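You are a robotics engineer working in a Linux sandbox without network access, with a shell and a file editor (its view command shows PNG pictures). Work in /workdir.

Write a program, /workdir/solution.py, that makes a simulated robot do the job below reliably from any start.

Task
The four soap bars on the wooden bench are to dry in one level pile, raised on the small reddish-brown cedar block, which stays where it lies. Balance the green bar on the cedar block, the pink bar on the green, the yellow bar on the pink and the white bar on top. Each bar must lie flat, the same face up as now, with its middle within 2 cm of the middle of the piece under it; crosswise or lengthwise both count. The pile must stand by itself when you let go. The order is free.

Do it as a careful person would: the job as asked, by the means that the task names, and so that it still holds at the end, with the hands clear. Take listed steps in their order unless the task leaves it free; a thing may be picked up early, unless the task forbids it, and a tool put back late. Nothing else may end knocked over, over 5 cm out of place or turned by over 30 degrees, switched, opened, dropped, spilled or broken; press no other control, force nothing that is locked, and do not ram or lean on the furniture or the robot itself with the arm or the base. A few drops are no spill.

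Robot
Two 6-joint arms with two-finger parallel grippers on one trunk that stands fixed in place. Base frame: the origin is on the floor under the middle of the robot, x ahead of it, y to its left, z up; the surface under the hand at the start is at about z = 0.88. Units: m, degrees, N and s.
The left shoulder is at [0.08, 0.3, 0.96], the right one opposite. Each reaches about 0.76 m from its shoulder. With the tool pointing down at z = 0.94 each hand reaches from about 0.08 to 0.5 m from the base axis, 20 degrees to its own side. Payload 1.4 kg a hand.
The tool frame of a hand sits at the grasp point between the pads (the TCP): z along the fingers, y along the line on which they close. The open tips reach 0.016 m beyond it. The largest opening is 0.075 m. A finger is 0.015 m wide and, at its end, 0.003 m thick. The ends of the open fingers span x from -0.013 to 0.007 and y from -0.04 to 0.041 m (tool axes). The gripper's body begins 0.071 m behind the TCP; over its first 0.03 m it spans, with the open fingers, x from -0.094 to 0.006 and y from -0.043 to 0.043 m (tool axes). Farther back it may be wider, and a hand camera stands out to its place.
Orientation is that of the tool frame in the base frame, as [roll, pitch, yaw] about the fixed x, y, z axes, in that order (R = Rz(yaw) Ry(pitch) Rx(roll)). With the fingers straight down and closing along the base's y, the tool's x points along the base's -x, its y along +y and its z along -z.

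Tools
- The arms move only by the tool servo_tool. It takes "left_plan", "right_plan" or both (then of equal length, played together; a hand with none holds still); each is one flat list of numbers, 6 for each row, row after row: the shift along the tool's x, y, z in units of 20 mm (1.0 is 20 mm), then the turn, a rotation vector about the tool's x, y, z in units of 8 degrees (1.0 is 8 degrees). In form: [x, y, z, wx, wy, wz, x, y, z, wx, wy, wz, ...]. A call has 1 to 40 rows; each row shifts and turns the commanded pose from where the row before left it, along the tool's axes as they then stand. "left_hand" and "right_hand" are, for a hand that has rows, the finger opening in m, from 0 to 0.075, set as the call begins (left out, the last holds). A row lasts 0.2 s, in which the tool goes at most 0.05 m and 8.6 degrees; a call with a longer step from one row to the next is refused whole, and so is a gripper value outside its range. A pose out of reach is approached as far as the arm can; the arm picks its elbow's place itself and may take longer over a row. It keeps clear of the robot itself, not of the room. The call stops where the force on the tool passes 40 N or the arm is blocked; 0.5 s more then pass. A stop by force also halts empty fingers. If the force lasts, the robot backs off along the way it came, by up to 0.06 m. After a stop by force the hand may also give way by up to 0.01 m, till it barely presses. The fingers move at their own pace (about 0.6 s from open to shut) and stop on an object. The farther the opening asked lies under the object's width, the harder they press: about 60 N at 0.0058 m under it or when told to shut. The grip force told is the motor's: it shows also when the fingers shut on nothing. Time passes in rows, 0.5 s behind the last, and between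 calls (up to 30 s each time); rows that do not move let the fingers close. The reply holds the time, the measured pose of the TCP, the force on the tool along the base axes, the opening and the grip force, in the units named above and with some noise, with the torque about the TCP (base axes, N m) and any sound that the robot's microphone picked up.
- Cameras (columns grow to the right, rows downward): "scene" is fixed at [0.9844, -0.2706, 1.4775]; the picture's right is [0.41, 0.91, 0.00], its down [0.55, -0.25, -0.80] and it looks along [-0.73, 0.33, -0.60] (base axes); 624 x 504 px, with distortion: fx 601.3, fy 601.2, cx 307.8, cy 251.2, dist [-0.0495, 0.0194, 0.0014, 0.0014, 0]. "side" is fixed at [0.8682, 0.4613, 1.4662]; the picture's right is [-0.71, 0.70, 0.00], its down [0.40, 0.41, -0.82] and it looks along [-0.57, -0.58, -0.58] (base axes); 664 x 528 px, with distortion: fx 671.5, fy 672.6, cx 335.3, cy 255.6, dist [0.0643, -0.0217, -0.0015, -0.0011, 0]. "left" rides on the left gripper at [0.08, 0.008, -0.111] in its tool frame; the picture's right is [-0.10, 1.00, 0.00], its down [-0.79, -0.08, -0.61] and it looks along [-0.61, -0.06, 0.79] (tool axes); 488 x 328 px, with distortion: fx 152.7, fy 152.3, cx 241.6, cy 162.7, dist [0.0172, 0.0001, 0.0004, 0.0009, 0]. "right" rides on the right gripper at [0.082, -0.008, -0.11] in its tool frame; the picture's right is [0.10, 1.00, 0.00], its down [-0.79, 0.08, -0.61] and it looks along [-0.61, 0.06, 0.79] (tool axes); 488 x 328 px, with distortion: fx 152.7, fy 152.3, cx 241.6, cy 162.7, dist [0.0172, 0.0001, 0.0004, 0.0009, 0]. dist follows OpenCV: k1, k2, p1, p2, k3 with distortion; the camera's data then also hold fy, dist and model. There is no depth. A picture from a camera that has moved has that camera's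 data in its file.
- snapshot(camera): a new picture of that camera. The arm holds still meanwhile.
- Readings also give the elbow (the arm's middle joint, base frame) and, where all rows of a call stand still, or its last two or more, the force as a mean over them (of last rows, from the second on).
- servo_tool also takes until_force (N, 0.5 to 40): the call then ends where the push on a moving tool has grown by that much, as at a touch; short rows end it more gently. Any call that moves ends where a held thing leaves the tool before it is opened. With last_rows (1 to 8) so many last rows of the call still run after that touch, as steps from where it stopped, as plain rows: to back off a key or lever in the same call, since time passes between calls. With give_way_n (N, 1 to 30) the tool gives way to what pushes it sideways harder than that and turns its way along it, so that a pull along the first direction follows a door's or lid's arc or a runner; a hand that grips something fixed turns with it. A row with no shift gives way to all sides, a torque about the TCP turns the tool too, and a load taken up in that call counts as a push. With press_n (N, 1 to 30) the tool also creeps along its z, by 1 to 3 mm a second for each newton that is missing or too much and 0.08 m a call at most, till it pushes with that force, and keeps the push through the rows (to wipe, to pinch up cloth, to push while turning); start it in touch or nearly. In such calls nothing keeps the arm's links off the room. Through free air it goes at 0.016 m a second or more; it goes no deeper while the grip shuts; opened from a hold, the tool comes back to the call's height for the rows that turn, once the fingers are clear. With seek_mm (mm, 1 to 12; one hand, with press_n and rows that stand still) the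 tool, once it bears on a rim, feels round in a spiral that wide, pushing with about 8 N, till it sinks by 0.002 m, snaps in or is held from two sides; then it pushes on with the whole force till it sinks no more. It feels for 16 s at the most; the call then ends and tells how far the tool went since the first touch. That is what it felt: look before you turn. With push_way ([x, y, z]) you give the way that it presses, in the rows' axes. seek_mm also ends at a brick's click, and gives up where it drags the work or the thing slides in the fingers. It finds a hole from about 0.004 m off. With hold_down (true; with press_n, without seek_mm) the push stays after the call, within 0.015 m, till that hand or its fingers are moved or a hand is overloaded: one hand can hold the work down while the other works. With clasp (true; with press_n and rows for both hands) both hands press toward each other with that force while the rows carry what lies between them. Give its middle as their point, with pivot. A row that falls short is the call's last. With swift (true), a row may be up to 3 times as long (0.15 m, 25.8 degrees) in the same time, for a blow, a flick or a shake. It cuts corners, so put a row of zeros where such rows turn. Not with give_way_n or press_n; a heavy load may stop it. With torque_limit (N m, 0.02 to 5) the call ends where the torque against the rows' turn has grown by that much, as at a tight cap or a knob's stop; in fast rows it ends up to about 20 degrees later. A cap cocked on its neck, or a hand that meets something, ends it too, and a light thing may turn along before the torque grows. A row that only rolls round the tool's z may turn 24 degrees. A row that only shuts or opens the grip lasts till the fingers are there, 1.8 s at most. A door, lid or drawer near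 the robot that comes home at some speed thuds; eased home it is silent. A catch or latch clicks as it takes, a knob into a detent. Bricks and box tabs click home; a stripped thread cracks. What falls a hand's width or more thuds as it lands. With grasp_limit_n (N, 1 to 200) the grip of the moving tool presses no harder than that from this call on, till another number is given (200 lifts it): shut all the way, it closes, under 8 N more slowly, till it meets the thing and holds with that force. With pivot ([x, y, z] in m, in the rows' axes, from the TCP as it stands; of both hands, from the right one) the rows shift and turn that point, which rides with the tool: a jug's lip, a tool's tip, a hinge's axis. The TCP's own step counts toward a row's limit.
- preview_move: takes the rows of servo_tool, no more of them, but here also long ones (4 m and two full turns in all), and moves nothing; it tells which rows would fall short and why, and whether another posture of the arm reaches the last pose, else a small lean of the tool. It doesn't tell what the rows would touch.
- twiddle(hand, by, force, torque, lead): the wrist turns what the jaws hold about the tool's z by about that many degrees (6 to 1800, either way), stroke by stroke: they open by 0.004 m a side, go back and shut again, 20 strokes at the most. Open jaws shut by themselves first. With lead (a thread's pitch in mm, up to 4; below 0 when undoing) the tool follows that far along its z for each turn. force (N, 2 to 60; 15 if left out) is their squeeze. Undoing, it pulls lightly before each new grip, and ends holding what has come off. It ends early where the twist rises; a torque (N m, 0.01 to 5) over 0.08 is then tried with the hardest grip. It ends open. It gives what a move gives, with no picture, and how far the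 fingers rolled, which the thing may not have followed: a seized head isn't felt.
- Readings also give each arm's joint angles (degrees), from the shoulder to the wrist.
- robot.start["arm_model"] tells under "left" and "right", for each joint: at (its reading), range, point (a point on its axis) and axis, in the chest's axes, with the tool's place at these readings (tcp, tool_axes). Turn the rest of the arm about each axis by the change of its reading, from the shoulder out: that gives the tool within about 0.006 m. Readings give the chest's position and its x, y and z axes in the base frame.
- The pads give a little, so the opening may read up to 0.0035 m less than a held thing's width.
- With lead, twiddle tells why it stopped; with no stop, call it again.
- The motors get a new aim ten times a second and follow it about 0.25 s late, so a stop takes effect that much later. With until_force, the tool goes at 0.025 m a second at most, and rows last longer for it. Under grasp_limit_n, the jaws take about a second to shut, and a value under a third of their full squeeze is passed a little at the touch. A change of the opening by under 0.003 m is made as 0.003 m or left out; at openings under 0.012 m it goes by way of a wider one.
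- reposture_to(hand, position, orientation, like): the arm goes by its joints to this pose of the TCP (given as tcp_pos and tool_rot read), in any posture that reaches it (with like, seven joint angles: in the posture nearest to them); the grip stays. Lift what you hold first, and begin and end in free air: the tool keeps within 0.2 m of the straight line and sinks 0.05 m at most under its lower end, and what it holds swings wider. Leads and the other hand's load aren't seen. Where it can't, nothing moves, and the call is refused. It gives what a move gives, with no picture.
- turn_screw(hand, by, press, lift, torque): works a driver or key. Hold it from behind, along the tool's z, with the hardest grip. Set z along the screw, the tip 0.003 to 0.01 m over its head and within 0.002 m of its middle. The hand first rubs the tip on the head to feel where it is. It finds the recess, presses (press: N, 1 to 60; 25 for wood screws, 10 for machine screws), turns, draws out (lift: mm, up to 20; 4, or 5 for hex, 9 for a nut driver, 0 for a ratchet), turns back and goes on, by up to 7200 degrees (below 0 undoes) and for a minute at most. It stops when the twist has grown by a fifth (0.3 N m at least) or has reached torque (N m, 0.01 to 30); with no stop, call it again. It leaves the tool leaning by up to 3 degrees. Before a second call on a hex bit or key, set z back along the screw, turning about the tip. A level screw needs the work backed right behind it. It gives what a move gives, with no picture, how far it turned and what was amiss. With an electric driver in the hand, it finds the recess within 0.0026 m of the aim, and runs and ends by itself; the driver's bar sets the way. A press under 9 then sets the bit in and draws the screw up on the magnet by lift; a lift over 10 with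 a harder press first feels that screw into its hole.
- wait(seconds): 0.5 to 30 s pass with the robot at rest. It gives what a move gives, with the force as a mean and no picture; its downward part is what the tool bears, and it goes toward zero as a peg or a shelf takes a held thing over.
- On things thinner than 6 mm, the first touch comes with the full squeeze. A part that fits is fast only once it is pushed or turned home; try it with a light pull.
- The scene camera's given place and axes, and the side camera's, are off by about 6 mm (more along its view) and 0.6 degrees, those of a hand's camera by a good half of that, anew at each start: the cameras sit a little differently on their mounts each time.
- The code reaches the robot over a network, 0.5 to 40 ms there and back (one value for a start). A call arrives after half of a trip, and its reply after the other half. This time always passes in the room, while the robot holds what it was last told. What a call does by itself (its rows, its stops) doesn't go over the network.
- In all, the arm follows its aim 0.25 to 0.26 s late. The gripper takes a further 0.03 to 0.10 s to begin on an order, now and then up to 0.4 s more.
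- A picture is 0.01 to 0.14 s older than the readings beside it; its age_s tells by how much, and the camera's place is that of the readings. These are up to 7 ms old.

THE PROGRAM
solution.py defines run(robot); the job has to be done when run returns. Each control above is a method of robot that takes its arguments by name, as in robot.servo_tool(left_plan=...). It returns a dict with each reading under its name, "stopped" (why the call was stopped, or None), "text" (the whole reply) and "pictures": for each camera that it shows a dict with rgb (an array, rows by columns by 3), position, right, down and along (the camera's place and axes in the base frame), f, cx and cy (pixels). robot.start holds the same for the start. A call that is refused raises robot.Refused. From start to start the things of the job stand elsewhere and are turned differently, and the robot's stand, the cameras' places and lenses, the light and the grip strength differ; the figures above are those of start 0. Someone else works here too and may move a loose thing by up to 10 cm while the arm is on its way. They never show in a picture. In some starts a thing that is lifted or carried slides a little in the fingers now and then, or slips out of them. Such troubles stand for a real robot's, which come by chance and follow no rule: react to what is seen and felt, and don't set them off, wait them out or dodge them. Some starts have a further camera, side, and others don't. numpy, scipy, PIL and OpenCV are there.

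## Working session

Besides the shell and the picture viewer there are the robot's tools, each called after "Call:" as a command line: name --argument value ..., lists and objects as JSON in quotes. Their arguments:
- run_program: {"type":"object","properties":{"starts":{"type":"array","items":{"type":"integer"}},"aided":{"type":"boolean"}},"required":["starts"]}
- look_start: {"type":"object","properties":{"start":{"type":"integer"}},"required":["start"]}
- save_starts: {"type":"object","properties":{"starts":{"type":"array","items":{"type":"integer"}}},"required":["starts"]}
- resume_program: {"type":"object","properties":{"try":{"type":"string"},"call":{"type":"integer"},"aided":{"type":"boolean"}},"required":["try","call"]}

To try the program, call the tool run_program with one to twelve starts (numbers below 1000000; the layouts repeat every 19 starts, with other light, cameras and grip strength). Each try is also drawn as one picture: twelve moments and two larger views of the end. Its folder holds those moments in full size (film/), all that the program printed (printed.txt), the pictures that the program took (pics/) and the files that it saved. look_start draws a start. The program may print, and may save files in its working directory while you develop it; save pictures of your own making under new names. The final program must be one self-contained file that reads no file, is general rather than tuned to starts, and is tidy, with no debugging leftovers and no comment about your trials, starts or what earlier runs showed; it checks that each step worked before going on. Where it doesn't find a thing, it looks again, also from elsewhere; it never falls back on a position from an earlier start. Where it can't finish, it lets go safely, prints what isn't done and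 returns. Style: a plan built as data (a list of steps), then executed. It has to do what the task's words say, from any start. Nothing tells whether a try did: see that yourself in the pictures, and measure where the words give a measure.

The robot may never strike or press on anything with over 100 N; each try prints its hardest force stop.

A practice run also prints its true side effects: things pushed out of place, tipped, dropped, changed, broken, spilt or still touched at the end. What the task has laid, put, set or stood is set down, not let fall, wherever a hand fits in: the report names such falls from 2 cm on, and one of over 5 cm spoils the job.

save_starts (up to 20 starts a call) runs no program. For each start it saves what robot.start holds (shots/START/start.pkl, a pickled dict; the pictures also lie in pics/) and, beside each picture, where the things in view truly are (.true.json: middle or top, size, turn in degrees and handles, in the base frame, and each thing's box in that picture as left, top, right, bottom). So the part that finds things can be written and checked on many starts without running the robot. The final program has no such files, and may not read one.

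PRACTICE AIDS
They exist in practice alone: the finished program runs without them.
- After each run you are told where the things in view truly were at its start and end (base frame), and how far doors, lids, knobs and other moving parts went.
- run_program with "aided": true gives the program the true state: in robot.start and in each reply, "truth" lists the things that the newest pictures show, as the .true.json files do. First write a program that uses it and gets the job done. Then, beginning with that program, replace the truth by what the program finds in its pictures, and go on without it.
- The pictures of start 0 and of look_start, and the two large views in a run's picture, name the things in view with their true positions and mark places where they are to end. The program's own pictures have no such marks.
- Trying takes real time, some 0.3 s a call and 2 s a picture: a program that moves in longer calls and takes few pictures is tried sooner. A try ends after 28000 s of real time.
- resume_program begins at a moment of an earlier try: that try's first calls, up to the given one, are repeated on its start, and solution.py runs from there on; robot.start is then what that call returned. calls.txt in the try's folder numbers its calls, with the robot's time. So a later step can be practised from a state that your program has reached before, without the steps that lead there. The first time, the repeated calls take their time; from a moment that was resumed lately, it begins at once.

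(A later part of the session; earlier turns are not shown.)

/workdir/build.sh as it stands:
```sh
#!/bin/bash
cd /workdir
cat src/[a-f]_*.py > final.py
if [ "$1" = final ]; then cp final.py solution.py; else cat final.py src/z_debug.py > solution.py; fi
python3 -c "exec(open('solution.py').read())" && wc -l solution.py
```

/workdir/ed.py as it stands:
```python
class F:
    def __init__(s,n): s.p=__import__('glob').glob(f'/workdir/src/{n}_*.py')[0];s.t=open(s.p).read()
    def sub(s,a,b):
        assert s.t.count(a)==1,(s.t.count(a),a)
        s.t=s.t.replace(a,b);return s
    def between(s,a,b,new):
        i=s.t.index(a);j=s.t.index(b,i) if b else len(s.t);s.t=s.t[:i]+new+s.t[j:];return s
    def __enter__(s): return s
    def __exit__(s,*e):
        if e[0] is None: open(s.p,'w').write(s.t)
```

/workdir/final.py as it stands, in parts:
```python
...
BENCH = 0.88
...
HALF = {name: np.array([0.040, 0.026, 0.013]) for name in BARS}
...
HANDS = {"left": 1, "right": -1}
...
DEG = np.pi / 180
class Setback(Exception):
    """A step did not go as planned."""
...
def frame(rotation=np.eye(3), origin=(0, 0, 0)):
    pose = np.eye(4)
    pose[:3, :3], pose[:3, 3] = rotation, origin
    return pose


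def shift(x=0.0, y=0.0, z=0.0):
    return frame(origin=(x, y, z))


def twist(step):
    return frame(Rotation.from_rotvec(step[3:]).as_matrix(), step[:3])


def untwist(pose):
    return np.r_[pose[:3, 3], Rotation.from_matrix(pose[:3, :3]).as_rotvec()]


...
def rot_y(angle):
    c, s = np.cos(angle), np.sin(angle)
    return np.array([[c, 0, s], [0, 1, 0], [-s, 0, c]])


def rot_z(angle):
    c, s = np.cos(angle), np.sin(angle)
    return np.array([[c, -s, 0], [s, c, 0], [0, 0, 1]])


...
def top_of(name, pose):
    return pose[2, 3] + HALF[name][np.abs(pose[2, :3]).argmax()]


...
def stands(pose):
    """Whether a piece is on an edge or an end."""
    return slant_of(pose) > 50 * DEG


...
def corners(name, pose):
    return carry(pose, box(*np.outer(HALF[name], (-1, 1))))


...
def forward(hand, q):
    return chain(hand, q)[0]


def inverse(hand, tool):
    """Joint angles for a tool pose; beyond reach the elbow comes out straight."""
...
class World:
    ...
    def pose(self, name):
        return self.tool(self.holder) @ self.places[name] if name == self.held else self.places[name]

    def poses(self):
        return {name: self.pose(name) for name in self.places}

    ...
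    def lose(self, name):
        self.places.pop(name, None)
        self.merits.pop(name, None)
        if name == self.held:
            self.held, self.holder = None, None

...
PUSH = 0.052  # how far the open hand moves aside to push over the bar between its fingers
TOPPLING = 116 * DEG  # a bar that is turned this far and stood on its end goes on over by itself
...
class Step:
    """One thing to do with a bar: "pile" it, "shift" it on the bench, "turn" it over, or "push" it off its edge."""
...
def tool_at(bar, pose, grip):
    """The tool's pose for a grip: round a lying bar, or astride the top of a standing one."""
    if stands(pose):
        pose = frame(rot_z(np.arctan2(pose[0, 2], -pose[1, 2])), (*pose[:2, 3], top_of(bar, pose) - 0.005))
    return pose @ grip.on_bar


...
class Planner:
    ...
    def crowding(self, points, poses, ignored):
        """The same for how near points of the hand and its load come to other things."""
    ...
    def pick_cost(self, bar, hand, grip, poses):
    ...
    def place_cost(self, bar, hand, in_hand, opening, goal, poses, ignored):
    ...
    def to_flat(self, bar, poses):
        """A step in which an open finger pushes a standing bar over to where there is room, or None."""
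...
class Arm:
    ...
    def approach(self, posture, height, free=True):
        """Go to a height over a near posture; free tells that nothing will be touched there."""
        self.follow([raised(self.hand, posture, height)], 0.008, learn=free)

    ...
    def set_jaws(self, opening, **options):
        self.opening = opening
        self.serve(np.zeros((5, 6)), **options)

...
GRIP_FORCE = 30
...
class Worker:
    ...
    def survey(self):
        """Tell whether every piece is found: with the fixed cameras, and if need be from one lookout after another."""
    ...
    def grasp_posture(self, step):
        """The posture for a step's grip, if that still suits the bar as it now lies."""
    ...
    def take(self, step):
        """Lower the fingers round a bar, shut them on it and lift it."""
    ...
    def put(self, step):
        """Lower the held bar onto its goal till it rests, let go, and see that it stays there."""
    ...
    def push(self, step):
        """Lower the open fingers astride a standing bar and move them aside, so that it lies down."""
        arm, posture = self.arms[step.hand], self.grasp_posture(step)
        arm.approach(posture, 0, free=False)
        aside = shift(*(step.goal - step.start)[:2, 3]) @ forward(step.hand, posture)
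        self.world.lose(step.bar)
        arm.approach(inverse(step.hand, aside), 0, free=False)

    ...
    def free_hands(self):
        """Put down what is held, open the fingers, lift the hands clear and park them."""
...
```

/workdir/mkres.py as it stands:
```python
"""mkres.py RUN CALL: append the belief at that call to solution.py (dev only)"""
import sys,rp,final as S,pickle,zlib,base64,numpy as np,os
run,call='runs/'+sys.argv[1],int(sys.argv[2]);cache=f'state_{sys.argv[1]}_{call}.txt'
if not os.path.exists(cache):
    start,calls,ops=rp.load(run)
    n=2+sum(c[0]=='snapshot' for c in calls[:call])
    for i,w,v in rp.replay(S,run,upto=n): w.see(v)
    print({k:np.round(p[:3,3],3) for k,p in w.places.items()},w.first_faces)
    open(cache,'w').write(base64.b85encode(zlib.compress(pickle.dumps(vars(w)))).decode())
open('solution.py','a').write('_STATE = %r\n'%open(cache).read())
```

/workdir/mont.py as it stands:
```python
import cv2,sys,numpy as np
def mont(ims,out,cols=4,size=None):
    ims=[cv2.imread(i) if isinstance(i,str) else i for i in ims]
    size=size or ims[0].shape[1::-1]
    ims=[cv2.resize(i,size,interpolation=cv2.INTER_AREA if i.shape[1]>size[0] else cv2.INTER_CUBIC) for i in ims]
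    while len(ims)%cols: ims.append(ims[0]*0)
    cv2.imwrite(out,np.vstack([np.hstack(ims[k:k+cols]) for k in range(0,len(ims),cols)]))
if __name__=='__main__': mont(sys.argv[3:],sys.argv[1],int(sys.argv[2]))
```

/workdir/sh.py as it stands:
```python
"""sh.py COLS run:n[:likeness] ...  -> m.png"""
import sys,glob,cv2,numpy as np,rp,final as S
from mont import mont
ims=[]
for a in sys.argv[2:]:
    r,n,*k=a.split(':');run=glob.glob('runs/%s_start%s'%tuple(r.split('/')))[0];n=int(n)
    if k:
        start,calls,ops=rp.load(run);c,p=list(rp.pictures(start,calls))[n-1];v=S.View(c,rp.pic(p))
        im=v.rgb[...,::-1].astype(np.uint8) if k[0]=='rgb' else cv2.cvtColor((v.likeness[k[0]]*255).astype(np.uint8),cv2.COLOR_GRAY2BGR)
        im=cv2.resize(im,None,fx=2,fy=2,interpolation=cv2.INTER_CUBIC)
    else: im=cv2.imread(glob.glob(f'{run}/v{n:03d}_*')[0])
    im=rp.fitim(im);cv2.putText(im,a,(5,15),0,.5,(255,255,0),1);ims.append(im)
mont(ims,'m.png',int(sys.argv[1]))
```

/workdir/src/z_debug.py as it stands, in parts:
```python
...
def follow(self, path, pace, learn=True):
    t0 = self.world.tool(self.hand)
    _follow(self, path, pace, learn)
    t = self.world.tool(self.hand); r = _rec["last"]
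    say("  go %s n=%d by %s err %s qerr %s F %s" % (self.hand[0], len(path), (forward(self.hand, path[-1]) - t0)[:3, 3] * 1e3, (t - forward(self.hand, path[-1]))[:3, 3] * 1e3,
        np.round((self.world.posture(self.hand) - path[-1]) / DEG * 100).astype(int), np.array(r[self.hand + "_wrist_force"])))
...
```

View /workdir/runs/016_start37/film.png

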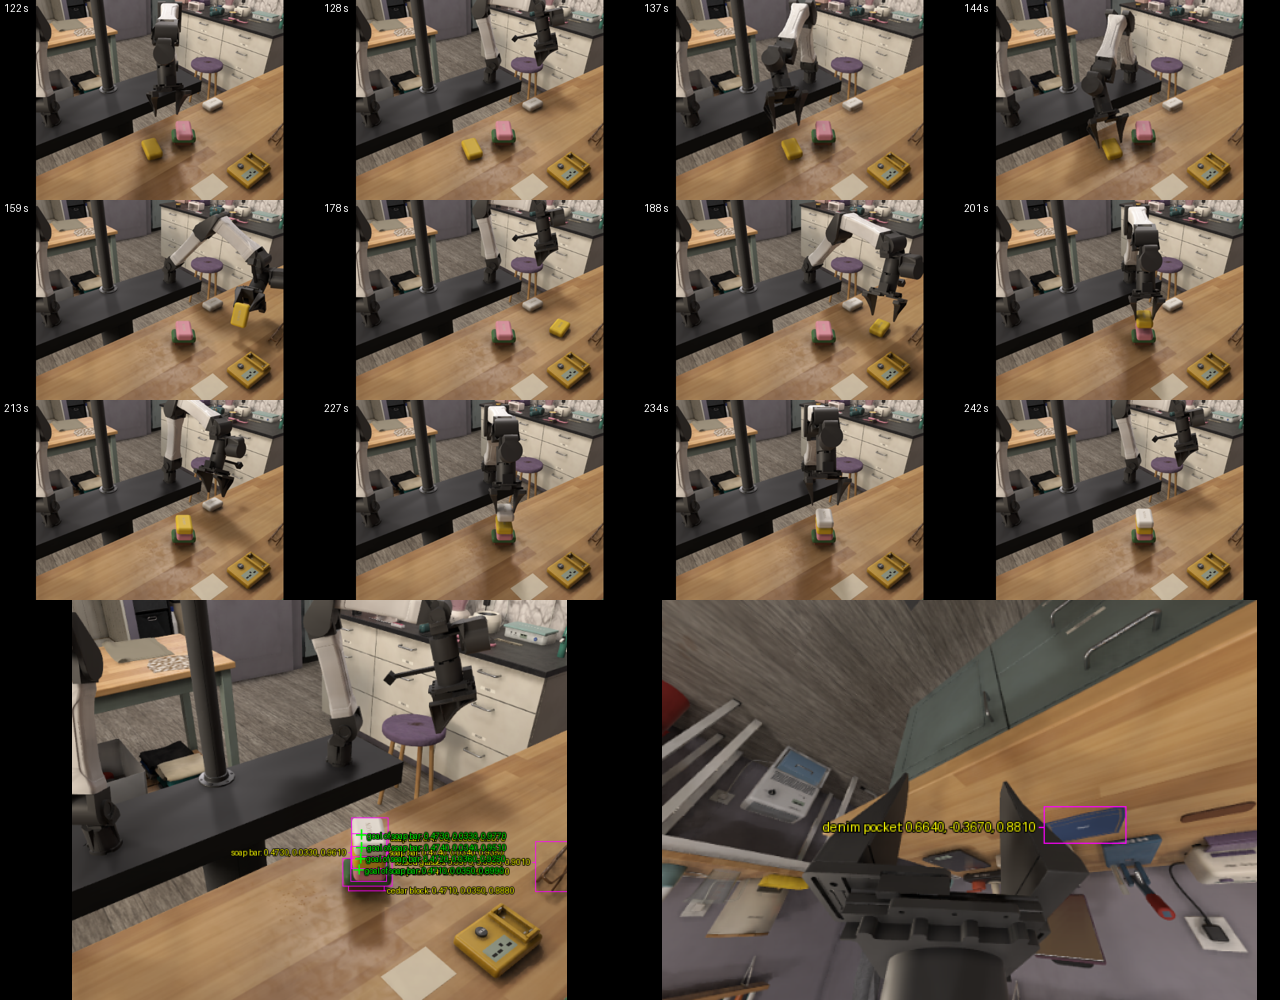

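```bash
cd /workdir; grep -vE "calib" runs/016_start37/log.txt | cut -c1-170 | head -48; ./build.sh; python3 mkres.py 014_start24 151
```

```text
#0 FREE_HANDS
#0 SURVEY
  see v001 scene t=0 p0.98 w0.75 y1.00 NEW-yellow[441.6 -76.8 893. ] faces g???? p+?++ y- w++++
  see v002 side t=0 p1.00 w1.00 y1.00 faces g???? p?+++ y-- w++++
PLAN yL50>t
#2 HOVER_TO_TAKE ('yellow', 'left', (180, 50, 0, 0, 0.025, 0.075), None)
  go l n=31 by [ 174.2 -521.5  -25. ] err [-6.3 -2.8  1.2] qerr [-80 -32 -13  95 -27 -65] F [-2.6  3.8 -1.3]
  see v003 left t=136 p0.99 y0.98 dtool [ 1.1  0.5 -2.9] faces g???? p+++? y--- w++++
  see v004 scene t=136 p0.98 w0.75 y0.98 faces g???? p++?+ y---- w++++
  see v005 side t=136  faces g???? p++?+ y---- w++++
  go l n=1 by [  5.1   2.  -43.4] err [ 0.8 -1.5  2. ] qerr [ -6   5 -35  -1 -14 -14] F [-3.2  2.7  1.2]
  see v006 left t=139 p0.94 y0.89 dtool [-0.7 -1.5  1.3] faces g???? p+?+? y---? w++++
  go l n=1 by [-0.2  3.4 -7.3] err [ 0.1 -2.2  2.5] qerr [-18  -1 -35  -2 -15 -12] F [-1.5  2.6  1.2]
  see v007 left t=141 p0.91 y0.92 dtool [-0.1  0.   0.2] faces g???? p?+?? y--?? w++++
#10 TAKE ('yellow', 'left', (180, 50, 0, 0, 0.025, 0.075), None)
  go l n=1 by [ -1.6   4.4 -31.6] err [1.6 0.5 2.3] qerr [ 19 -19 -12   3   0 -14] F [-0.9  0.5  0.4]
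  see v008 left t=142 y0.18 dtool [ 0.1 -0.   1.1] faces g???? p?+?? y--?? w++++
  go l n=1 by [-1.7 -0.3 -4.4] err [0.8 0.2 0.1] qerr [ 13   7 -19  14  18  25] F [-0.4  0.9  1.8]
  see v009 left t=144 y0.23 dtool [ 0.1  0.2 -0.1] faces g???? p?+?? y--?? w++++
  jaws 0.0 -> 0.0517 27.2
  see v010 left t=148 y0.07 dtool [-0.1  0.4 -0.1] held [441.9 -76.9 892.8] slant 0.1 inhand [-17.8  -0.2  28.6] faces g???? p?+?? y--?? w++++
  go l n=1 by [ 2.1 -2.9 41.9] err [-2.7  4.2 -9.8] qerr [ 13  60  30 101  36  38] F [ 2.4 -4.  -1.5]
  see v011 left t=150 p0.90 y0.05 dtool [-0.5  0.4 -2. ] held [441.3 -75.5 924. ] slant 2.7 inhand [-18.1  -0.1  28.8] faces g???? p+??? y--?? w++++
#18 PUT ('yellow', 'left', (180, 50, 0, 0, 0.025, 0.075), None)
  go l n=1 by [ 0.3 -0.4 56.3] err [-2.2  1.6 -3.4] qerr [ -5 -14  62   5  17  20] F [ 1.9 -3.4 -0.2]
  go l n=24 by [132.6 298.3  21.8] err [-0.3  1.4 -9.5] qerr [  11  -17  187 -247 -113  -37] F [-4.3 -1.8 -0.3]
  see v012 left t=159 p0.96 w0.75 y0.79 dtool [ 1.1 -3.2  7.2] held [548.7 216.1 969.3] slant 65.4 inhand [-21.1   0.1  28.6] faces g???? p???+ y--?? w++++
  see v013 scene t=159 p0.98 w0.73 y0.92 held [548.5 215.7 968.8] slant 65.5 inhand [-21.2   0.3  28.9] faces g???? p??++ y--?? w++++
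  see v014 side t=159 p1.00 w1.00 y0.94 held [548.5 215.6 969.1] slant 65.5 inhand [-21.1   0.3  28.8] faces g???? p?+++ y--?? w++++
  go l n=1 by [  1.7   2.  -38. ] err [ 0.7 -0.4 -1.9] qerr [  -8   -1   37 -120  -23    5] F [-0.6 -0.9  0.3]
  see v015 left t=162 p0.53 w0.51 y0.92 dtool [0.2 0.5 1.1] held [548.9 216.1 930.6] slant 63.6 inhand [-21.    0.4  29.1] faces g???? p?+++ y--?? w++++
  go l n=1 by [ -1.1  -0.1 -14. ] err [ 0.3 -0.4  5.8] qerr [  -2  -89   68 -132   56  -41] F [-4.1 -3.2  2. ]
  see v016 left t=164 p0.40 w0.46 y0.92 dtool [-0.1  0.3  1. ] held [547.3 215.4 923.4] slant 63.2 inhand [-21.    0.4  29.3] faces g???? p?+++ y--?? w++++
  go l n=1 by [-0.3  0.1 -8.5] err [0.6 0.3 8. ] qerr [  8 -80  39 -97 114 -29] F [-4.8 -2.8  1.2]
  see v017 left t=167 p0.39 w0.46 y0.92 dtool [-0.   0.1  0.3] held [547.5 215.6 923.3] slant 62.7 inhand [-20.9   0.4  29.5] faces g???? p?+++ y--?? w++++
  jaws 0.075 -> 0.0745 0.0
  go l n=1 by [-1.7 -0.4 46.5] err [1.  0.2 9.3] qerr [  2 -52 -84  24  54  30] F [ 3.5  2.4 -0.5]
  state c[464.8  37.2 887.9]/54 g[465.8  37.9 908.9]/-126 p[467.4  36.5 934.8]/144 w[375.2 277.7 893. ]/90
#31 FREE_HANDS
  go l n=1 by [-1.1 -0.3  9.3] err [-0.3 -0.  -2.1] qerr [  1  57 -57 118   3  62] F [ 0.3 -0.3 -2. ]
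  go l n=19 by [-303.9  214.5  -14.3] err [2.3 1.9 5.4] qerr [  54   -2 -111   25   75    0] F [2.3 1.6 1.9]
#33 SURVEY
  see v018 scene t=178 p1.00 w0.70 y1.00 NEW-yellow[539.8 245.9 893. ] faces g???? p++++ y+ w++++
  see v019 side t=178 p1.00 w1.00 y1.00 faces g???? p++++ y++ w++++
PLAN yL25^ wL25^
#35 HOVER_TO_TAKE ('yellow', 'left', (180, 25, 0, 0, 0, 0.075), 'pink')
  go l n=19 by [ 303.1 -198.5  -50.2] err [-0.8 -3.2 -3. ] qerr [-30 -26 114 -97  19 -41] F [-6.2  0.9 -2.4]
  see v020 left t=187 y0.98 dtool [-1.4  7.2 -2.5] faces g???? p++++ y+++ w++++
1730 solution.py
```

Call:
resume_program --try "014_start24" --call 151

```text
start 24: the program ran to its end; ended at 346 s after 80 calls; force stops 0; side effects: none; picture: runs/017_start24/film.png
truly, at the start (base frame, m): soap bar middle [0.42, -0.145, 0.893], turned -180.0 degrees; cedar block middle [0.527, -0.023, 0.888], turned -62.0 degrees; soap bar middle [0.481, 0.3, 0.893], turned 90.0 degrees; soap bar middle [0.466, 0.065, 0.893], turned -180.0 degrees; soap bar middle [0.495, 0.193, 0.893], turned 90.0 degrees; folded glasses middle [0.657, 0.33, 0.901], turned -80.0 degrees; denim pocket middle [0.664, -0.367, 0.881], its own corners [[0.737, -0.446, 0.881], [0.741, -0.299, 0.881], [0.594, -0.291, 0.883], [0.59, -0.438, 0.881]], 100% lying open; iron-on patch middle [0.652, -0.52, 0.881], turned -82.0 degrees; rechargeable battery middle [0.687, 0.454, 0.901], turned -90.0 degrees; rechargeable battery middle [0.687, 0.47, 0.901], turned -90.0 degrees; battery tester test button middle [0.669, 0.09, 0.903], slid to -0.0 (shut 0.0, open 0.003); battery tester middle [0.687, 0.11, 0.896], turned -90.0 degrees; bobbin winder power switch middle [0.639, 0.575, 0.897], turned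 to -0.0 degrees (shut 0.0, open 50.0); leather tab middle [0.717, -0.15, 0.882], turned -85.0 degrees; laundry card middle [0.657, -0.025, 0.88], turned -90.0 degrees; thread spool middle [0.699, 0.505, 0.942], turned 90.0 degrees
truly, at the end (base frame, m): soap bar middle [0.527, -0.024, 0.909], turned -151.0 degrees; cedar block middle [0.527, -0.023, 0.888], turned -62.0 degrees; soap bar middle [0.528, -0.027, 0.935], turned -65.0 degrees; soap bar middle [0.529, -0.029, 0.961], turned -156.0 degrees; soap bar middle [0.528, -0.028, 0.987], turned 114.0 degrees; iron-on patch middle [0.652, -0.52, 0.881], turned -82.0 degrees; bobbin winder power switch middle [0.639, 0.575, 0.897], turned to -0.0 degrees (shut 0.0, open 50.0); folded glasses middle [0.657, 0.33, 0.901], turned -80.0 degrees; denim pocket middle [0.664, -0.367, 0.881], its own corners [[0.737, -0.446, 0.881], [0.741, -0.299, 0.881], [0.594, -0.291, 0.883], [0.59, -0.438, 0.881]], 100% lying open
truly, parts that move: battery tester test button slides from 0 (shut) to 3 (open) mm: -0 at the start, -0 to -0 on the way, -0 at the end; bobbin winder power switch turns from 0 (shut) to 50 (open) degrees: -0 at the start, -0 to -0 on the way, -0 at the end; bobbin winder spindle turns from 0 (shut) to 360 (open) degrees: -0 at the start, -0 to -0 on the way, -0 at the end; ultrasonic cleaner start button slides from 0 (shut) to 3 (open) mm: -0 at the start, -0 to -0 on the way, -0 at the end
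The four bars stand on the block.
```

```bash
cd /workdir; grep -E "PLAN|PUSH|SETB|NEW" runs/017_start24/log.txt | cut -c1-170 | head -20; grep -A4 PUSH runs/017_start24/log.txt | cut -c1-150; ./build.sh; python3 mkres.py 013_start33 88
```

```text
  see v001 scene t=0 y1.00 w0.89 NEW-white[587.2 119.1 905.9] faces g???? p???? y++++ w?
PLAN wL45>p
#8 PUSH ('white', 'left', (0, 45, 0, 0, 0.0, 0.075), None)
  see v007 scene t=255 y1.00 w0.98 NEW-white[553.4 182.2 893. ] faces g???? p???? y++++ w-
PLAN wL50>t
  see v023 scene t=303 y0.98 w0.98 NEW-white[539.6 205.  893. ] faces g???? p???? y+ w+
PLAN wL45^
PLAN
#8 PUSH ('white', 'left', (0, 45, 0, 0, 0.0, 0.075), None)
  go l n=1 by [ -0.9   1.7 -34.4] err [0.2 1.8 2.8] qerr [ 16 -40  17  -7   2  39] F [-3.7  1.8 -0.6]
  go l n=1 by [-23.2  44.9  -2.8] err [ 0.2 -0.4  0.8] qerr [ -2  10 -39  38   4   1] F [ 4.2 -2.9  0.5]
#10 FREE_HANDS
  go l n=1 by [ 0.4 -0.2  9.9] err [-1.   0.7 -2.7] qerr [ 7 26 -5 39 13  0] F [-0.7 -0.6 -1.6]
1730 solution.py
```

Call:
resume_program --try "013_start33" --call 88

```text
start 33: the program ran to its end; ended at 527 s after 242 calls; force stops 0; side effects: soap tipped; picture: runs/018_start33/film.png
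truly, at the start (base frame, m): soap bar middle [0.6, -0.16, 0.893], turned -180.0 degrees; cedar block middle [0.554, -0.03, 0.888], turned 168.0 degrees; soap bar middle [0.474, 0.151, 0.893], turned 90.0 degrees; soap bar middle [0.479, -0.211, 0.893], turned -180.0 degrees; soap bar middle [0.444, 0.019, 0.893], turned 90.0 degrees; folded glasses middle [0.657, 0.28, 0.901], turned -80.0 degrees; denim pocket middle [0.664, -0.417, 0.881], its own corners [[0.737, -0.496, 0.881], [0.741, -0.349, 0.881], [0.594, -0.341, 0.883], [0.59, -0.488, 0.881]], 100% lying open; rechargeable battery middle [0.687, 0.404, 0.901], turned -90.0 degrees; rechargeable battery middle [0.687, 0.42, 0.901], turned -90.0 degrees; bobbin winder power switch middle [0.639, 0.525, 0.897], turned to -0.0 degrees (shut 0.0, open 50.0); laundry card middle [0.657, -0.075, 0.88], turned -90.0 degrees; leather tab middle [0.717, -0.2, 0.882], turned -85.0 degrees; bobbin winder middle [0.687, 0.471, 0.922], turned -90.0 degrees; thread spool middle [0.699, 0.455, 0.942], turned 90.0 degrees; iron-on patch middle [0.652, -0.57, 0.881], turned -82.0 degrees; bobbin winder spindle middle [0.692, 0.52, 0.924], turned to -0.0 degrees (shut 0.0, open 360.0)
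truly, at the end (base frame, m): soap bar middle [0.554, -0.03, 0.909], turned 169.0 degrees; cedar block middle [0.554, -0.03, 0.888], turned 168.0 degrees; soap bar middle [0.553, -0.031, 0.935], turned 169.0 degrees; soap bar middle [0.532, -0.142, 0.906], turned -122.0 degrees; soap bar middle [0.444, 0.019, 0.893], turned 90.0 degrees; bobbin winder power switch middle [0.639, 0.525, 0.897], turned to -0.0 degrees (shut 0.0, open 50.0); denim pocket middle [0.664, -0.417, 0.881], its own corners [[0.737, -0.496, 0.881], [0.741, -0.349, 0.881], [0.594, -0.341, 0.883], [0.59, -0.488, 0.881]], 100% lying open; iron-on patch middle [0.652, -0.57, 0.881], turned -82.0 degrees
truly, parts that move: bobbin winder power switch turns from 0 (shut) to 50 (open) degrees: -0 at the start, -0 to -0 on the way, -0 at the end; bobbin winder spindle turns from 0 (shut) to 360 (open) degrees: -0 at the start, -0 to -0 on the way, -0 at the end; battery tester test button slides from 0 (shut) to 3 (open) mm: -0 at the start, -0 to -0 on the way, -0 at the end; eyelet press lever turns from 0 (shut) to 28 (open) degrees: -0 at the start, -0 to -0 on the way, -0 at the end; label printer print button slides from 0 (shut) to 3 (open) mm: -0 at the start, -0 to -0 on the way, -0 at the end; ultrasonic cleaner start button slides from 0 (shut) to 3 (open) mm: -0 at the start, -0 to -0 on the way, -0 at the end
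Not in place on the pile: yellow, white.
```

```bash
cd /workdir; grep -E "PLAN|SETB|NEW" runs/018_start33/log.txt | cut -c1-130 | head -24; grep -m1 -B6 -A4 PUSH runs/018_start33/log.txt | cut -c1-150; python3 sh.py 3 018/33:1 018/33:2 018/33:3 018/33:4 018/33:6 018/33:7
```

```text
  see v001 scene t=0 p1.00 w0.67 y0.97 NEW-yellow[ 611.  -117.9  908.1] faces g?? p+??+ y? w++++
PLAN yR45>p
  see v007 scene t=155 p1.00 w0.69 y1.00 NEW-yellow[ 605.1 -142.8  908.8] faces g?? p++?+ y? w++++
PLAN yR45>p
  see v013 scene t=175 p1.00 w0.69 y1.00 NEW-yellow[ 615.5 -167.4  908.6] faces g?? p++?+ y? w++++
PLAN yR45>p
  see v019 scene t=195 p1.00 w0.70 y1.00 NEW-yellow[ 627.1 -192.3  908.5] faces g?? p++?+ y? w++++
PLAN yR45>p
  see v025 scene t=215 p1.00 w0.70 y1.00 NEW-yellow[ 639.2 -220.1  907.3] faces g?? p++?+ y? w++++
PLAN yR45>p
  see v031 scene t=234 p1.00 w0.67 y0.98 NEW-yellow[ 624.4 -199.4  907.6] faces g?? p++?+ y? w++++
PLAN yR45>p
  see v037 scene t=254 p1.00 w0.69 y1.00 NEW-yellow[ 608.7 -179.4  907.1] faces g?? p++?+ y? w++++
PLAN yR30>p
  see v043 scene t=273 p1.00 w0.69 y1.00 NEW-yellow[ 594.6 -160.7  906.7] faces g?? p++?+ y? w++++
PLAN yR30>p
  see v049 scene t=294 p1.00 w0.67 y1.00 NEW-yellow[ 580.4 -139.6  907.9] faces g?? p++?+ y? w++++
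PLAN yR30>p
  see v055 scene t=314 p1.00 w0.67 y0.97 NEW-yellow[ 595.8 -165.7  906.7] faces g?? p++?+ y? w+?+?
PLAN yR30>p
  see v061 scene t=333 p1.00 w0.67 y0.98 NEW-yellow[ 580.4 -145.7  907.9] faces g?? p++?+ y? w+?++
PLAN yR30>p
  see v067 scene t=353 p1.00 w0.69 y0.98 NEW-yellow[ 595.6 -171.4  908.2] faces g?? p++?+ y? w++++
PLAN yR30>p
  go r n=26 by [364.5 329.9 -16.5] err [-2.8  1.2  0.5] qerr [ 12 -42  41  22  -8  74] F [ 0.5 -0.5  0.2]
  see v003 right t=143 p0.84 y1.00 dtool [-0.7  0.8  0.2] faces g?? p?++? y??- w++++
  see v004 scene t=143 p1.00 w0.67 y0.89 faces g?? p++?+ y??-? w++++
  see v005 side t=143 p1.00 w1.00 y0.92 faces g?? p+?++ y?-?? w++++
  go r n=1 by [  4.2  -1.6 -21.6] err [-1.1  1.2  0.3] qerr [  9 -15  15   4 -15  19] F [-4.9 -1.7 -2. ]
  see v006 right t=145 p0.90 y1.00 dtool [-0.1  0.6  0.9] faces g?? p?++? y-??? w++++
#8 PUSH ('yellow', 'right', (180, 45, 0, 25, 0.0, 0.075), None)
  go r n=1 by [  0.7  -1.9 -35.2] err [1.3 0.7 3.2] qerr [  6 -21  -3 -37  16  -1] F [-1.1 -1.   1.4]
  go r n=1 by [-12.4 -51.5  -3.2] err [-1.   2.4 -0.9] qerr [ 26  -5  28 -23  -3  13] F [4.7 1.7 0.1]
#10 FREE_HANDS
  go r n=1 by [ 0.4  0.1 11.1] err [0.2 0.6 0.2] qerr [  4   0   1 -11 -11 -16] F [ 4.7  1.7 -0.3]
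```

View /workdir/m.png

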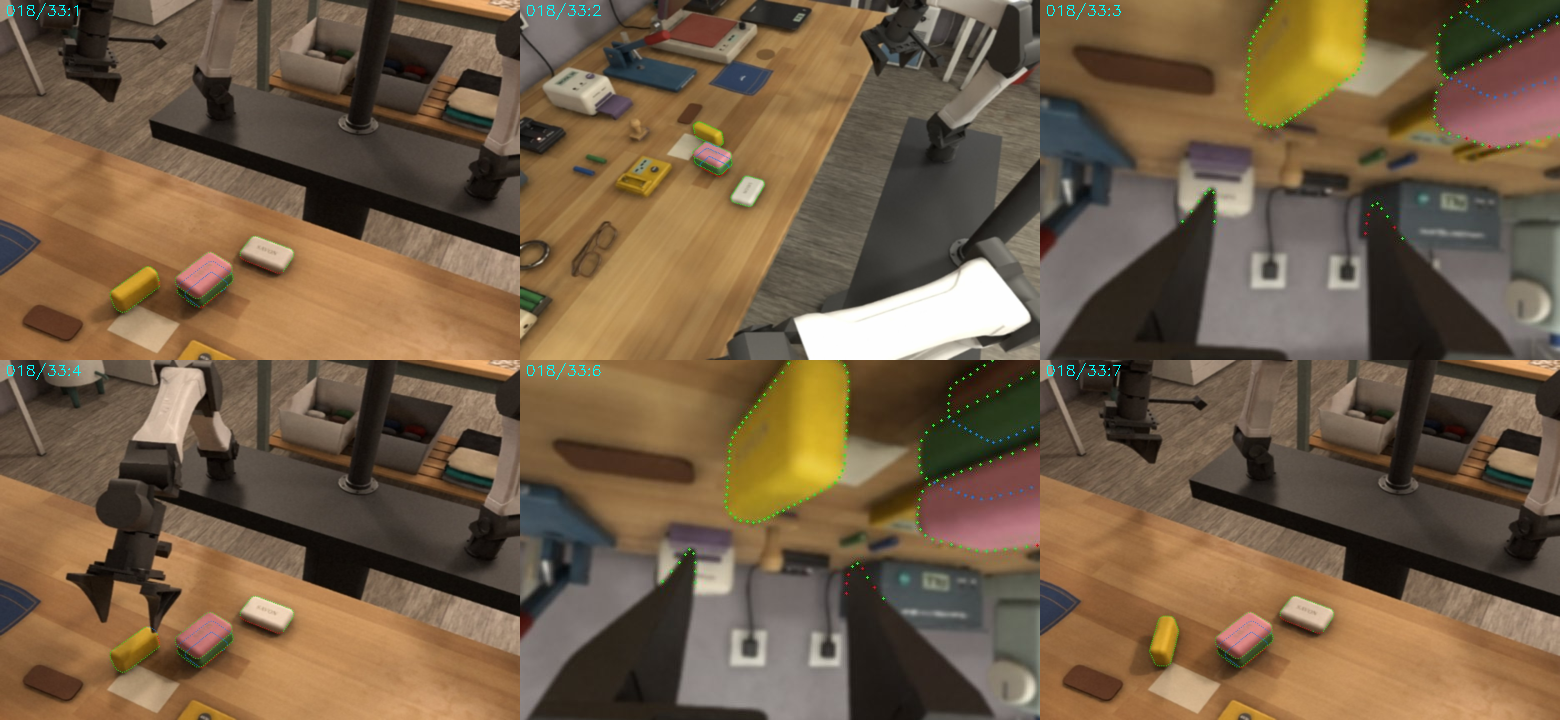

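```bash
cd /workdir; python3 - <<'E'
from ed import F
with F('d') as d:
    d.sub('''PUSH = 0.052  # how far the open hand moves aside to push over the bar between its fingers
''','''PUSH = ((0.02, 0), (0.04, 0.02), (0.06, 0.024))  # the way of a finger that tips a standing bar: aside and up
''')
    d.sub("top_of(bar, pose) - 0.005","top_of(bar, pose) - 0.016")
    d.sub("shift(z=side * PUSH)","shift(z=side * PUSH[-1][0])")
with F('f') as f:
    f.between('''        aside = shift(*(step.goal''','''    def unload''','''        way, tool = (step.goal - step.start)[:2, 3] / PUSH[-1][0], forward(step.hand, posture)
        arm.follow([inverse(step.hand, shift(*aside * way, up) @ tool) for aside, up in PUSH], 0.008, learn=False)
        self.check_toppled(step)

    def check_toppled(self, step):
        self.world.lose(step.bar)
        self.free_hands()
        if self.survey() and stands(self.world.pose(step.bar)):
            raise Setback(f"the {step.bar} bar still stands")

''')
    f.sub('''            world.lose(step.bar)
            return
''','''            self.check_toppled(step)
            return
''')
    f.sub('''                for act in (self.push,) if self.step.action == "push" else (self.take, self.put):
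                    act(self.step)
''','''                if self.step.action == "push":
                    self.push(self.step)
                else:
                    self.take(self.step)
                    self.put(self.step)
''')
E
./build.sh; python3 mkres.py 013_start33 88
```

```text
1739 solution.py
```

Call:
resume_program --try "013_start33" --call 88

```text
start 33: the program ran to its end; ended at 307 s after 120 calls; force stops 0; side effects: soap tipped; soap was dropped, not set down; picture: runs/019_start33/film.png
truly, at the start (base frame, m): soap bar middle [0.6, -0.16, 0.893], turned -180.0 degrees; cedar block middle [0.554, -0.03, 0.888], turned 168.0 degrees; soap bar middle [0.474, 0.151, 0.893], turned 90.0 degrees; soap bar middle [0.479, -0.211, 0.893], turned -180.0 degrees; soap bar middle [0.444, 0.019, 0.893], turned 90.0 degrees; folded glasses middle [0.657, 0.28, 0.901], turned -80.0 degrees; denim pocket middle [0.664, -0.417, 0.881], its own corners [[0.737, -0.496, 0.881], [0.741, -0.349, 0.881], [0.594, -0.341, 0.883], [0.59, -0.488, 0.881]], 100% lying open; rechargeable battery middle [0.687, 0.404, 0.901], turned -90.0 degrees; rechargeable battery middle [0.687, 0.42, 0.901], turned -90.0 degrees; bobbin winder power switch middle [0.639, 0.525, 0.897], turned to -0.0 degrees (shut 0.0, open 50.0); laundry card middle [0.657, -0.075, 0.88], turned -90.0 degrees; leather tab middle [0.717, -0.2, 0.882], turned -85.0 degrees; bobbin winder middle [0.687, 0.471, 0.922], turned -90.0 degrees; thread spool middle [0.699, 0.455, 0.942], turned 90.0 degrees; iron-on patch middle [0.652, -0.57, 0.881], turned -82.0 degrees; bobbin winder spindle middle [0.692, 0.52, 0.924], turned to -0.0 degrees (shut 0.0, open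 360.0)
truly, at the end (base frame, m): soap bar middle [0.554, -0.03, 0.909], turned 169.0 degrees; cedar block middle [0.554, -0.03, 0.888], turned 168.0 degrees; soap bar middle [0.553, -0.031, 0.935], turned 169.0 degrees; soap bar middle [0.625, -0.208, 0.906], turned -167.0 degrees; soap bar middle [0.444, 0.019, 0.893], turned 90.0 degrees; denim pocket middle [0.664, -0.417, 0.881], its own corners [[0.737, -0.496, 0.881], [0.741, -0.349, 0.881], [0.594, -0.341, 0.883], [0.59, -0.488, 0.881]], 100% lying open; iron-on patch middle [0.652, -0.57, 0.881], turned -82.0 degrees
truly, parts that move: bobbin winder power switch turns from 0 (shut) to 50 (open) degrees: -0 at the start, -0 to -0 on the way, -0 at the end; bobbin winder spindle turns from 0 (shut) to 360 (open) degrees: -0 at the start, -0 to -0 on the way, -0 at the end; battery tester test button slides from 0 (shut) to 3 (open) mm: -0 at the start, -0 to -0 on the way, -0 at the end; eyelet press lever turns from 0 (shut) to 28 (open) degrees: -0 at the start, -0 to -0 on the way, -0 at the end; label printer print button slides from 0 (shut) to 3 (open) mm: -0 at the start, -0 to -0 on the way, -0 at the end
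Setback: the yellow bar still stands.
Setback: the yellow bar still stands.
Setback: the yellow bar still stands.
Setback: the yellow bar still stands.
Setback: the yellow bar still stands.
Setback: the yellow bar still stands.
Setback: the yellow bar still stands.
Setback: the yellow bar still stands.
Not in place on the pile: yellow, white.
```

```bash
cd /workdir; grep -E "PLAN|SETB|NEW" runs/019_start33/log.txt | cut -c1-130 | head -24; ./build.sh; python3 mkres.py 014_start37 122
```

```text
  see v001 scene t=0 p1.00 w0.67 y0.97 NEW-yellow[ 611.1 -117.8  908.4] faces g?? p+??+ y- w++++
PLAN yR30>p
  see v008 scene t=158 p1.00 w0.72 y0.98 NEW-yellow[ 606.7 -143.8  909.7] faces g?? p++++ y? w++++
SETBACK the yellow bar still stands
PLAN yR45>p
  see v016 scene t=179 p1.00 w0.69 y1.00 NEW-yellow[ 613.8 -171.1  907.2] faces g?? p++?+ y? w++++
SETBACK the yellow bar still stands
PLAN yR30>p
  see v024 scene t=200 p1.00 w0.67 y1.00 NEW-yellow[ 619.5 -199.5  907.4] faces g?? p++?+ y? w++++
SETBACK the yellow bar still stands
PLAN yR45>p
  see v032 scene t=220 p1.00 w0.67 y0.98 NEW-yellow[ 621.9 -209.3  907. ] faces g?? p++?+ y? w++++
SETBACK the yellow bar still stands
PLAN yR30>p
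  see v040 scene t=241 p1.00 w0.69 y1.00 NEW-yellow[ 613.6 -179.   905.8] faces g?? p++?+ y? w++++
SETBACK the yellow bar still stands
PLAN yR45>p
  see v048 scene t=262 p1.00 w0.69 y1.00 NEW-yellow[ 621.3 -207.1  906.6] faces g?? p++?+ y? w++++
SETBACK the yellow bar still stands
PLAN yR30>p
  see v056 scene t=283 p1.00 w0.67 y1.00 NEW-yellow[ 612.5 -174.6  905.9] faces g?? p++?+ y? w++++
SETBACK the yellow bar still stands
PLAN yR45>p
  see v065 scene t=305 p1.00 w0.72 y1.00 NEW-yellow[ 620.1 -208.   906.1] faces g?? p+??+ y? w++++
1739 solution.py
```

Call:
resume_program --try "014_start37" --call 122

```text
start 37: the program ran to its end; ended at 280 s after 91 calls; force stops 0; side effects: none; picture: runs/020_start37/film.png
truly, at the start (base frame, m): soap bar middle [0.5, -0.137, 0.893], turned -180.0 degrees; cedar block middle [0.471, 0.035, 0.888], turned 54.0 degrees; soap bar middle [0.572, 0.09, 0.893], turned 90.0 degrees; soap bar middle [0.359, -0.064, 0.893], turned -180.0 degrees; soap bar middle [0.382, 0.276, 0.893], turned 90.0 degrees; folded glasses middle [0.657, 0.33, 0.901], turned -80.0 degrees; denim pocket middle [0.664, -0.367, 0.881], its own corners [[0.737, -0.446, 0.881], [0.741, -0.299, 0.881], [0.594, -0.291, 0.883], [0.59, -0.438, 0.881]], 100% lying open; iron-on patch middle [0.652, -0.52, 0.881], turned -82.0 degrees; rechargeable battery middle [0.687, 0.454, 0.901], turned -90.0 degrees; rechargeable battery middle [0.687, 0.47, 0.901], turned -90.0 degrees; battery tester test button middle [0.669, 0.09, 0.903], slid to -0.0 (shut 0.0, open 0.003); battery tester middle [0.687, 0.11, 0.896], turned -90.0 degrees; bobbin winder power switch middle [0.639, 0.575, 0.897], turned to -0.0 degrees (shut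 0.0, open 50.0); leather tab middle [0.717, -0.15, 0.882], turned -85.0 degrees; thread spool middle [0.699, 0.505, 0.942], turned 90.0 degrees; bobbin winder middle [0.687, 0.521, 0.922], turned -90.0 degrees
truly, at the end (base frame, m): soap bar middle [0.472, 0.036, 0.909], turned -125.0 degrees; cedar block middle [0.471, 0.035, 0.888], turned 54.0 degrees; soap bar middle [0.474, 0.034, 0.935], turned 145.0 degrees; soap bar middle [0.472, 0.035, 0.961], turned 144.0 degrees; soap bar middle [0.473, 0.034, 0.987], turned 145.0 degrees; bobbin winder power switch middle [0.639, 0.575, 0.897], turned to -0.0 degrees (shut 0.0, open 50.0); folded glasses middle [0.657, 0.33, 0.901], turned -80.0 degrees; iron-on patch middle [0.652, -0.52, 0.881], turned -82.0 degrees; denim pocket middle [0.664, -0.367, 0.881], its own corners [[0.737, -0.446, 0.881], [0.741, -0.299, 0.881], [0.594, -0.291, 0.883], [0.59, -0.438, 0.881]], 100% lying open
truly, parts that move: battery tester test button slides from 0 (shut) to 3 (open) mm: -0 at the start, -0 to -0 on the way, -0 at the end; bobbin winder power switch turns from 0 (shut) to 50 (open) degrees: -0 at the start, -0 to -0 on the way, -0 at the end; battery drawer slides from 0 (shut) to 520 (open) mm: 0 at the start, 0 to 0 on the way, 0 at the end; bobbin winder spindle turns from 0 (shut) to 360 (open) degrees: -0 at the start, -0 to -0 on the way, -0 at the end
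The four bars stand on the block.
```

```bash
cd /workdir; python3 - <<'E'
from ed import F
with F('d') as d:
    d.between('PUSH = (','EASY_ROOM','''# Turned this far and set on its end, a lying bar goes on over by itself; so does a standing one.
TURN_OVER, LEAN_OVER = 116 * DEG, 38 * DEG
''')
    d.sub('rot_y(TOPPLING)','rot_y(TURN_OVER)')
    d.sub('''or "push" it off its edge."""''','''or "lay" it down."""''')
    d.sub('PUSHING_GRIPS = ','LAYING_GRIPS = ')
    d.sub("top_of(bar, pose) - 0.016","top_of(bar, pose) - 0.008")
    d.between('    def to_flat(','    def onward','''    def to_flat(self, bar, poses):
        """A step that leans a standing bar over to where there is room, or None."""
        steps, pose = [], poses[bar]
        for grip, hand, side in itertools.product(LAYING_GRIPS, HANDS, (1, -1)):
            tool = tool_at(bar, pose, grip)
            way = side * tool[:3, 1]
            foot = frame(rot_z(np.arctan2(way[1], way[0])), (*pose[:2, 3], BENCH)) @ shift(HALF[bar][2])
            goal = foot @ frame(rot_y(LEAN_OVER), (0, 0, 0.003)) @ inv(foot) @ pose
            landing = corners(bar, foot @ frame(rot_y(90 * DEG)) @ inv(foot) @ pose)
            cost = (self.pick_cost(bar, hand, grip, poses) + min(20, self.crowding(landing, poses, [bar]))
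                    + self.place_cost(bar, hand, inv(tool) @ pose, grip.opening, goal, poses, []))
            if cost < np.inf:
                steps.append(Step("lay", bar, hand, grip, pose, goal, cost))
        return min(steps, key=lambda step: step.cost, default=None)

''')
with F('f') as f:
    f.between('    def push(self','    def check_toppled','''    def lay_down(self, step):
        """Grip a standing bar by its faces, lean it past its balance and let go."""
        arm, posture = self.arms[step.hand], self.grasp_posture(step)
        tool = forward(step.hand, posture)
        lean = untwist(inv(tool) @ step.goal @ inv(step.start) @ tool)
        arm.approach(posture, 0, free=False)
        arm.set_jaws(0.0, grasp_limit_n=GRIP_FORCE)
        if abs(self.world.widths[step.hand] - 2 * HALF[step.bar][2]) > 0.006:
            raise Setback(f"the fingers did not shut on the {step.bar} bar")
        arm.follow([inverse(step.hand, tool @ twist(share * lean)) for share in (0.25, 0.5, 0.75, 1)], 0.008, False)
        arm.set_jaws(step.grip.opening)
        self.check_toppled(step)

''')
    f.sub('''== "push":
                    self.push(self.step)''','''== "lay":
                    self.lay_down(self.step)''')
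with F('z') as z:
    z.sub('"push")','"lay_down")')
E
./build.sh; python3 mkres.py 013_start33 88
```

```text
1747 solution.py
```

Call:
resume_program --try "013_start33" --call 88

```text
start 33: the program ran to its end; ended at 312 s after 140 calls; force stops 0; side effects: none; picture: runs/021_start33/film.png
truly, at the start (base frame, m): soap bar middle [0.6, -0.16, 0.893], turned -180.0 degrees; cedar block middle [0.554, -0.03, 0.888], turned 168.0 degrees; soap bar middle [0.474, 0.151, 0.893], turned 90.0 degrees; soap bar middle [0.479, -0.211, 0.893], turned -180.0 degrees; soap bar middle [0.444, 0.019, 0.893], turned 90.0 degrees; folded glasses middle [0.657, 0.28, 0.901], turned -80.0 degrees; denim pocket middle [0.664, -0.417, 0.881], its own corners [[0.737, -0.496, 0.881], [0.741, -0.349, 0.881], [0.594, -0.341, 0.883], [0.59, -0.488, 0.881]], 100% lying open; rechargeable battery middle [0.687, 0.404, 0.901], turned -90.0 degrees; rechargeable battery middle [0.687, 0.42, 0.901], turned -90.0 degrees; bobbin winder power switch middle [0.639, 0.525, 0.897], turned to -0.0 degrees (shut 0.0, open 50.0); laundry card middle [0.657, -0.075, 0.88], turned -90.0 degrees; leather tab middle [0.717, -0.2, 0.882], turned -85.0 degrees; bobbin winder middle [0.687, 0.471, 0.922], turned -90.0 degrees; thread spool middle [0.699, 0.455, 0.942], turned 90.0 degrees; iron-on patch middle [0.652, -0.57, 0.881], turned -82.0 degrees; bobbin winder spindle middle [0.692, 0.52, 0.924], turned to -0.0 degrees (shut 0.0, open 360.0)
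truly, at the end (base frame, m): soap bar middle [0.554, -0.03, 0.909], turned 169.0 degrees; cedar block middle [0.554, -0.03, 0.888], turned 168.0 degrees; soap bar middle [0.553, -0.031, 0.935], turned 169.0 degrees; soap bar middle [0.555, -0.031, 0.961], turned 168.0 degrees; soap bar middle [0.557, -0.033, 0.987], turned 168.0 degrees; denim pocket middle [0.664, -0.417, 0.881], its own corners [[0.737, -0.496, 0.881], [0.741, -0.349, 0.881], [0.594, -0.341, 0.883], [0.59, -0.488, 0.881]], 100% lying open; iron-on patch middle [0.652, -0.57, 0.881], turned -82.0 degrees
truly, parts that move: bobbin winder power switch turns from 0 (shut) to 50 (open) degrees: -0 at the start, -0 to -0 on the way, -0 at the end; bobbin winder spindle turns from 0 (shut) to 360 (open) degrees: -0 at the start, -0 to -0 on the way, -0 at the end; battery tester test button slides from 0 (shut) to 3 (open) mm: -0 at the start, -0 to -0 on the way, -0 at the end; eyelet press lever turns from 0 (shut) to 28 (open) degrees: -0 at the start, -0 to -0 on the way, -0 at the end; label printer print button slides from 0 (shut) to 3 (open) mm: -0 at the start, -0 to -0 on the way, -0 at the end; patch press heat dial turns from 0 (shut) to 180 (open) degrees: 0 at the start, 0 to 0 on the way, 0 at the end; button drawer slides from 0 (shut) to 520 (open) mm: 0 at the start, 0 to 0 on the way, 0 at the end; ultrasonic cleaner start button slides from 0 (shut) to 3 (open) mm: -0 at the start, -0 to -0 on the way, -0 at the end
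The four bars stand on the block.
```

```bash
cd /workdir; grep -E "PLAN|SETB|NEW" runs/021_start33/log.txt | cut -c1-130 | head -24; grep -m1 -A8 LAY_D runs/021_start33/log.txt | cut -c1-150;  ./build.sh; python3 mkres.py 014_start24 151
```

```text
  see v001 scene t=0 p1.00 w0.67 y0.97 NEW-yellow[ 611.1 -117.8  908.4] faces g?? p+??+ y- w++++
PLAN yR45>l
  see v007 scene t=162 p1.00 w0.70 y0.97 NEW-yellow[ 608.  -128.5  893. ] faces g?? p++?+ y- w++++
PLAN yR25>s yR50>t
  see v040 scene t=231 p1.00 w0.70 y1.00 NEW-yellow[ 511.2 -185.1  893. ] faces g?? p++?+ y+ w++++
PLAN yR40^ wL45^
  see v044 right t=242 p0.60 w0.85 y0.99 dtool [-2.  -3.7 -4.2] NEW-white[429.6  29.6 893. ] faces g?? p++++ y++++ w?
  see v045 scene t=242 p1.00 w0.54 y0.97 NEW-white[429.9  18.9 893. ] faces g?? p++++ y++++ w?
  see v046 side t=242 p0.94 w1.00 y0.98 NEW-white[439.3  18.8 893. ] faces g?? p++++ y++++ w+
PLAN
#8 LAY_DOWN ('yellow', 'right', (0, 45, 0, 0, 0.0, 0.075), None)
  go r n=1 by [ -1.5  -2.5 -35.2] err [0.2 0.4 3. ] qerr [  3 -41  21 -22   6  31] F [1.5 0.3 2.1]
  jaws 0.0 -> 0.0257 25.9
  go r n=4 by [ -7.5 -34.3  -2.5] err [ 0.7  0.7 -0.4] qerr [ 19   6  12 -46  40 -27] F [ 5.1  0.8 -0.2]
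  jaws 0.075 -> 0.0751 0.1
#12 FREE_HANDS
  go r n=1 by [ 0.7  0.1 35.6] err [-1.1  0.5 -2.4] qerr [  4   4  42 -28  -7  23] F [ 2.6  0.1 -1.4]
  go r n=25 by [-359.  -298.4   37.3] err [-3.  -1.   0.7] qerr [ -57  -41   16   18  -18 -126] F [ 1.9 -0.2  1.5]
#14 SURVEY
1747 solution.py
```

Call:
resume_program --try "014_start24" --call 151

```text
start 24: the program ran to its end; ended at 347 s after 83 calls; force stops 0; side effects: none; picture: runs/022_start24/film.png
truly, at the start (base frame, m): soap bar middle [0.42, -0.145, 0.893], turned -180.0 degrees; cedar block middle [0.527, -0.023, 0.888], turned -62.0 degrees; soap bar middle [0.481, 0.3, 0.893], turned 90.0 degrees; soap bar middle [0.466, 0.065, 0.893], turned -180.0 degrees; soap bar middle [0.495, 0.193, 0.893], turned 90.0 degrees; folded glasses middle [0.657, 0.33, 0.901], turned -80.0 degrees; denim pocket middle [0.664, -0.367, 0.881], its own corners [[0.737, -0.446, 0.881], [0.741, -0.299, 0.881], [0.594, -0.291, 0.883], [0.59, -0.438, 0.881]], 100% lying open; iron-on patch middle [0.652, -0.52, 0.881], turned -82.0 degrees; rechargeable battery middle [0.687, 0.454, 0.901], turned -90.0 degrees; rechargeable battery middle [0.687, 0.47, 0.901], turned -90.0 degrees; battery tester test button middle [0.669, 0.09, 0.903], slid to -0.0 (shut 0.0, open 0.003); battery tester middle [0.687, 0.11, 0.896], turned -90.0 degrees; bobbin winder power switch middle [0.639, 0.575, 0.897], turned to -0.0 degrees (shut 0.0, open 50.0); leather tab middle [0.717, -0.15, 0.882], turned -85.0 degrees; laundry card middle [0.657, -0.025, 0.88], turned -90.0 degrees; thread spool middle [0.699, 0.505, 0.942], turned 90.0 degrees
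truly, at the end (base frame, m): soap bar middle [0.527, -0.023, 0.909], turned -151.0 degrees; cedar block middle [0.527, -0.023, 0.888], turned -62.0 degrees; soap bar middle [0.528, -0.026, 0.935], turned -64.0 degrees; soap bar middle [0.527, -0.024, 0.961], turned -153.0 degrees; soap bar middle [0.528, -0.023, 0.987], turned 117.0 degrees; iron-on patch middle [0.652, -0.52, 0.881], turned -82.0 degrees; bobbin winder power switch middle [0.639, 0.575, 0.897], turned to -0.0 degrees (shut 0.0, open 50.0); folded glasses middle [0.657, 0.33, 0.901], turned -80.0 degrees; denim pocket middle [0.664, -0.367, 0.881], its own corners [[0.737, -0.446, 0.881], [0.741, -0.299, 0.881], [0.594, -0.291, 0.883], [0.59, -0.438, 0.881]], 100% lying open
truly, parts that move: battery tester test button slides from 0 (shut) to 3 (open) mm: -0 at the start, -0 to -0 on the way, -0 at the end; bobbin winder power switch turns from 0 (shut) to 50 (open) degrees: -0 at the start, -0 to -0 on the way, -0 at the end; ultrasonic cleaner start button slides from 0 (shut) to 3 (open) mm: -0 at the start, -0 to -0 on the way, -0 at the end
The four bars stand on the block.
```

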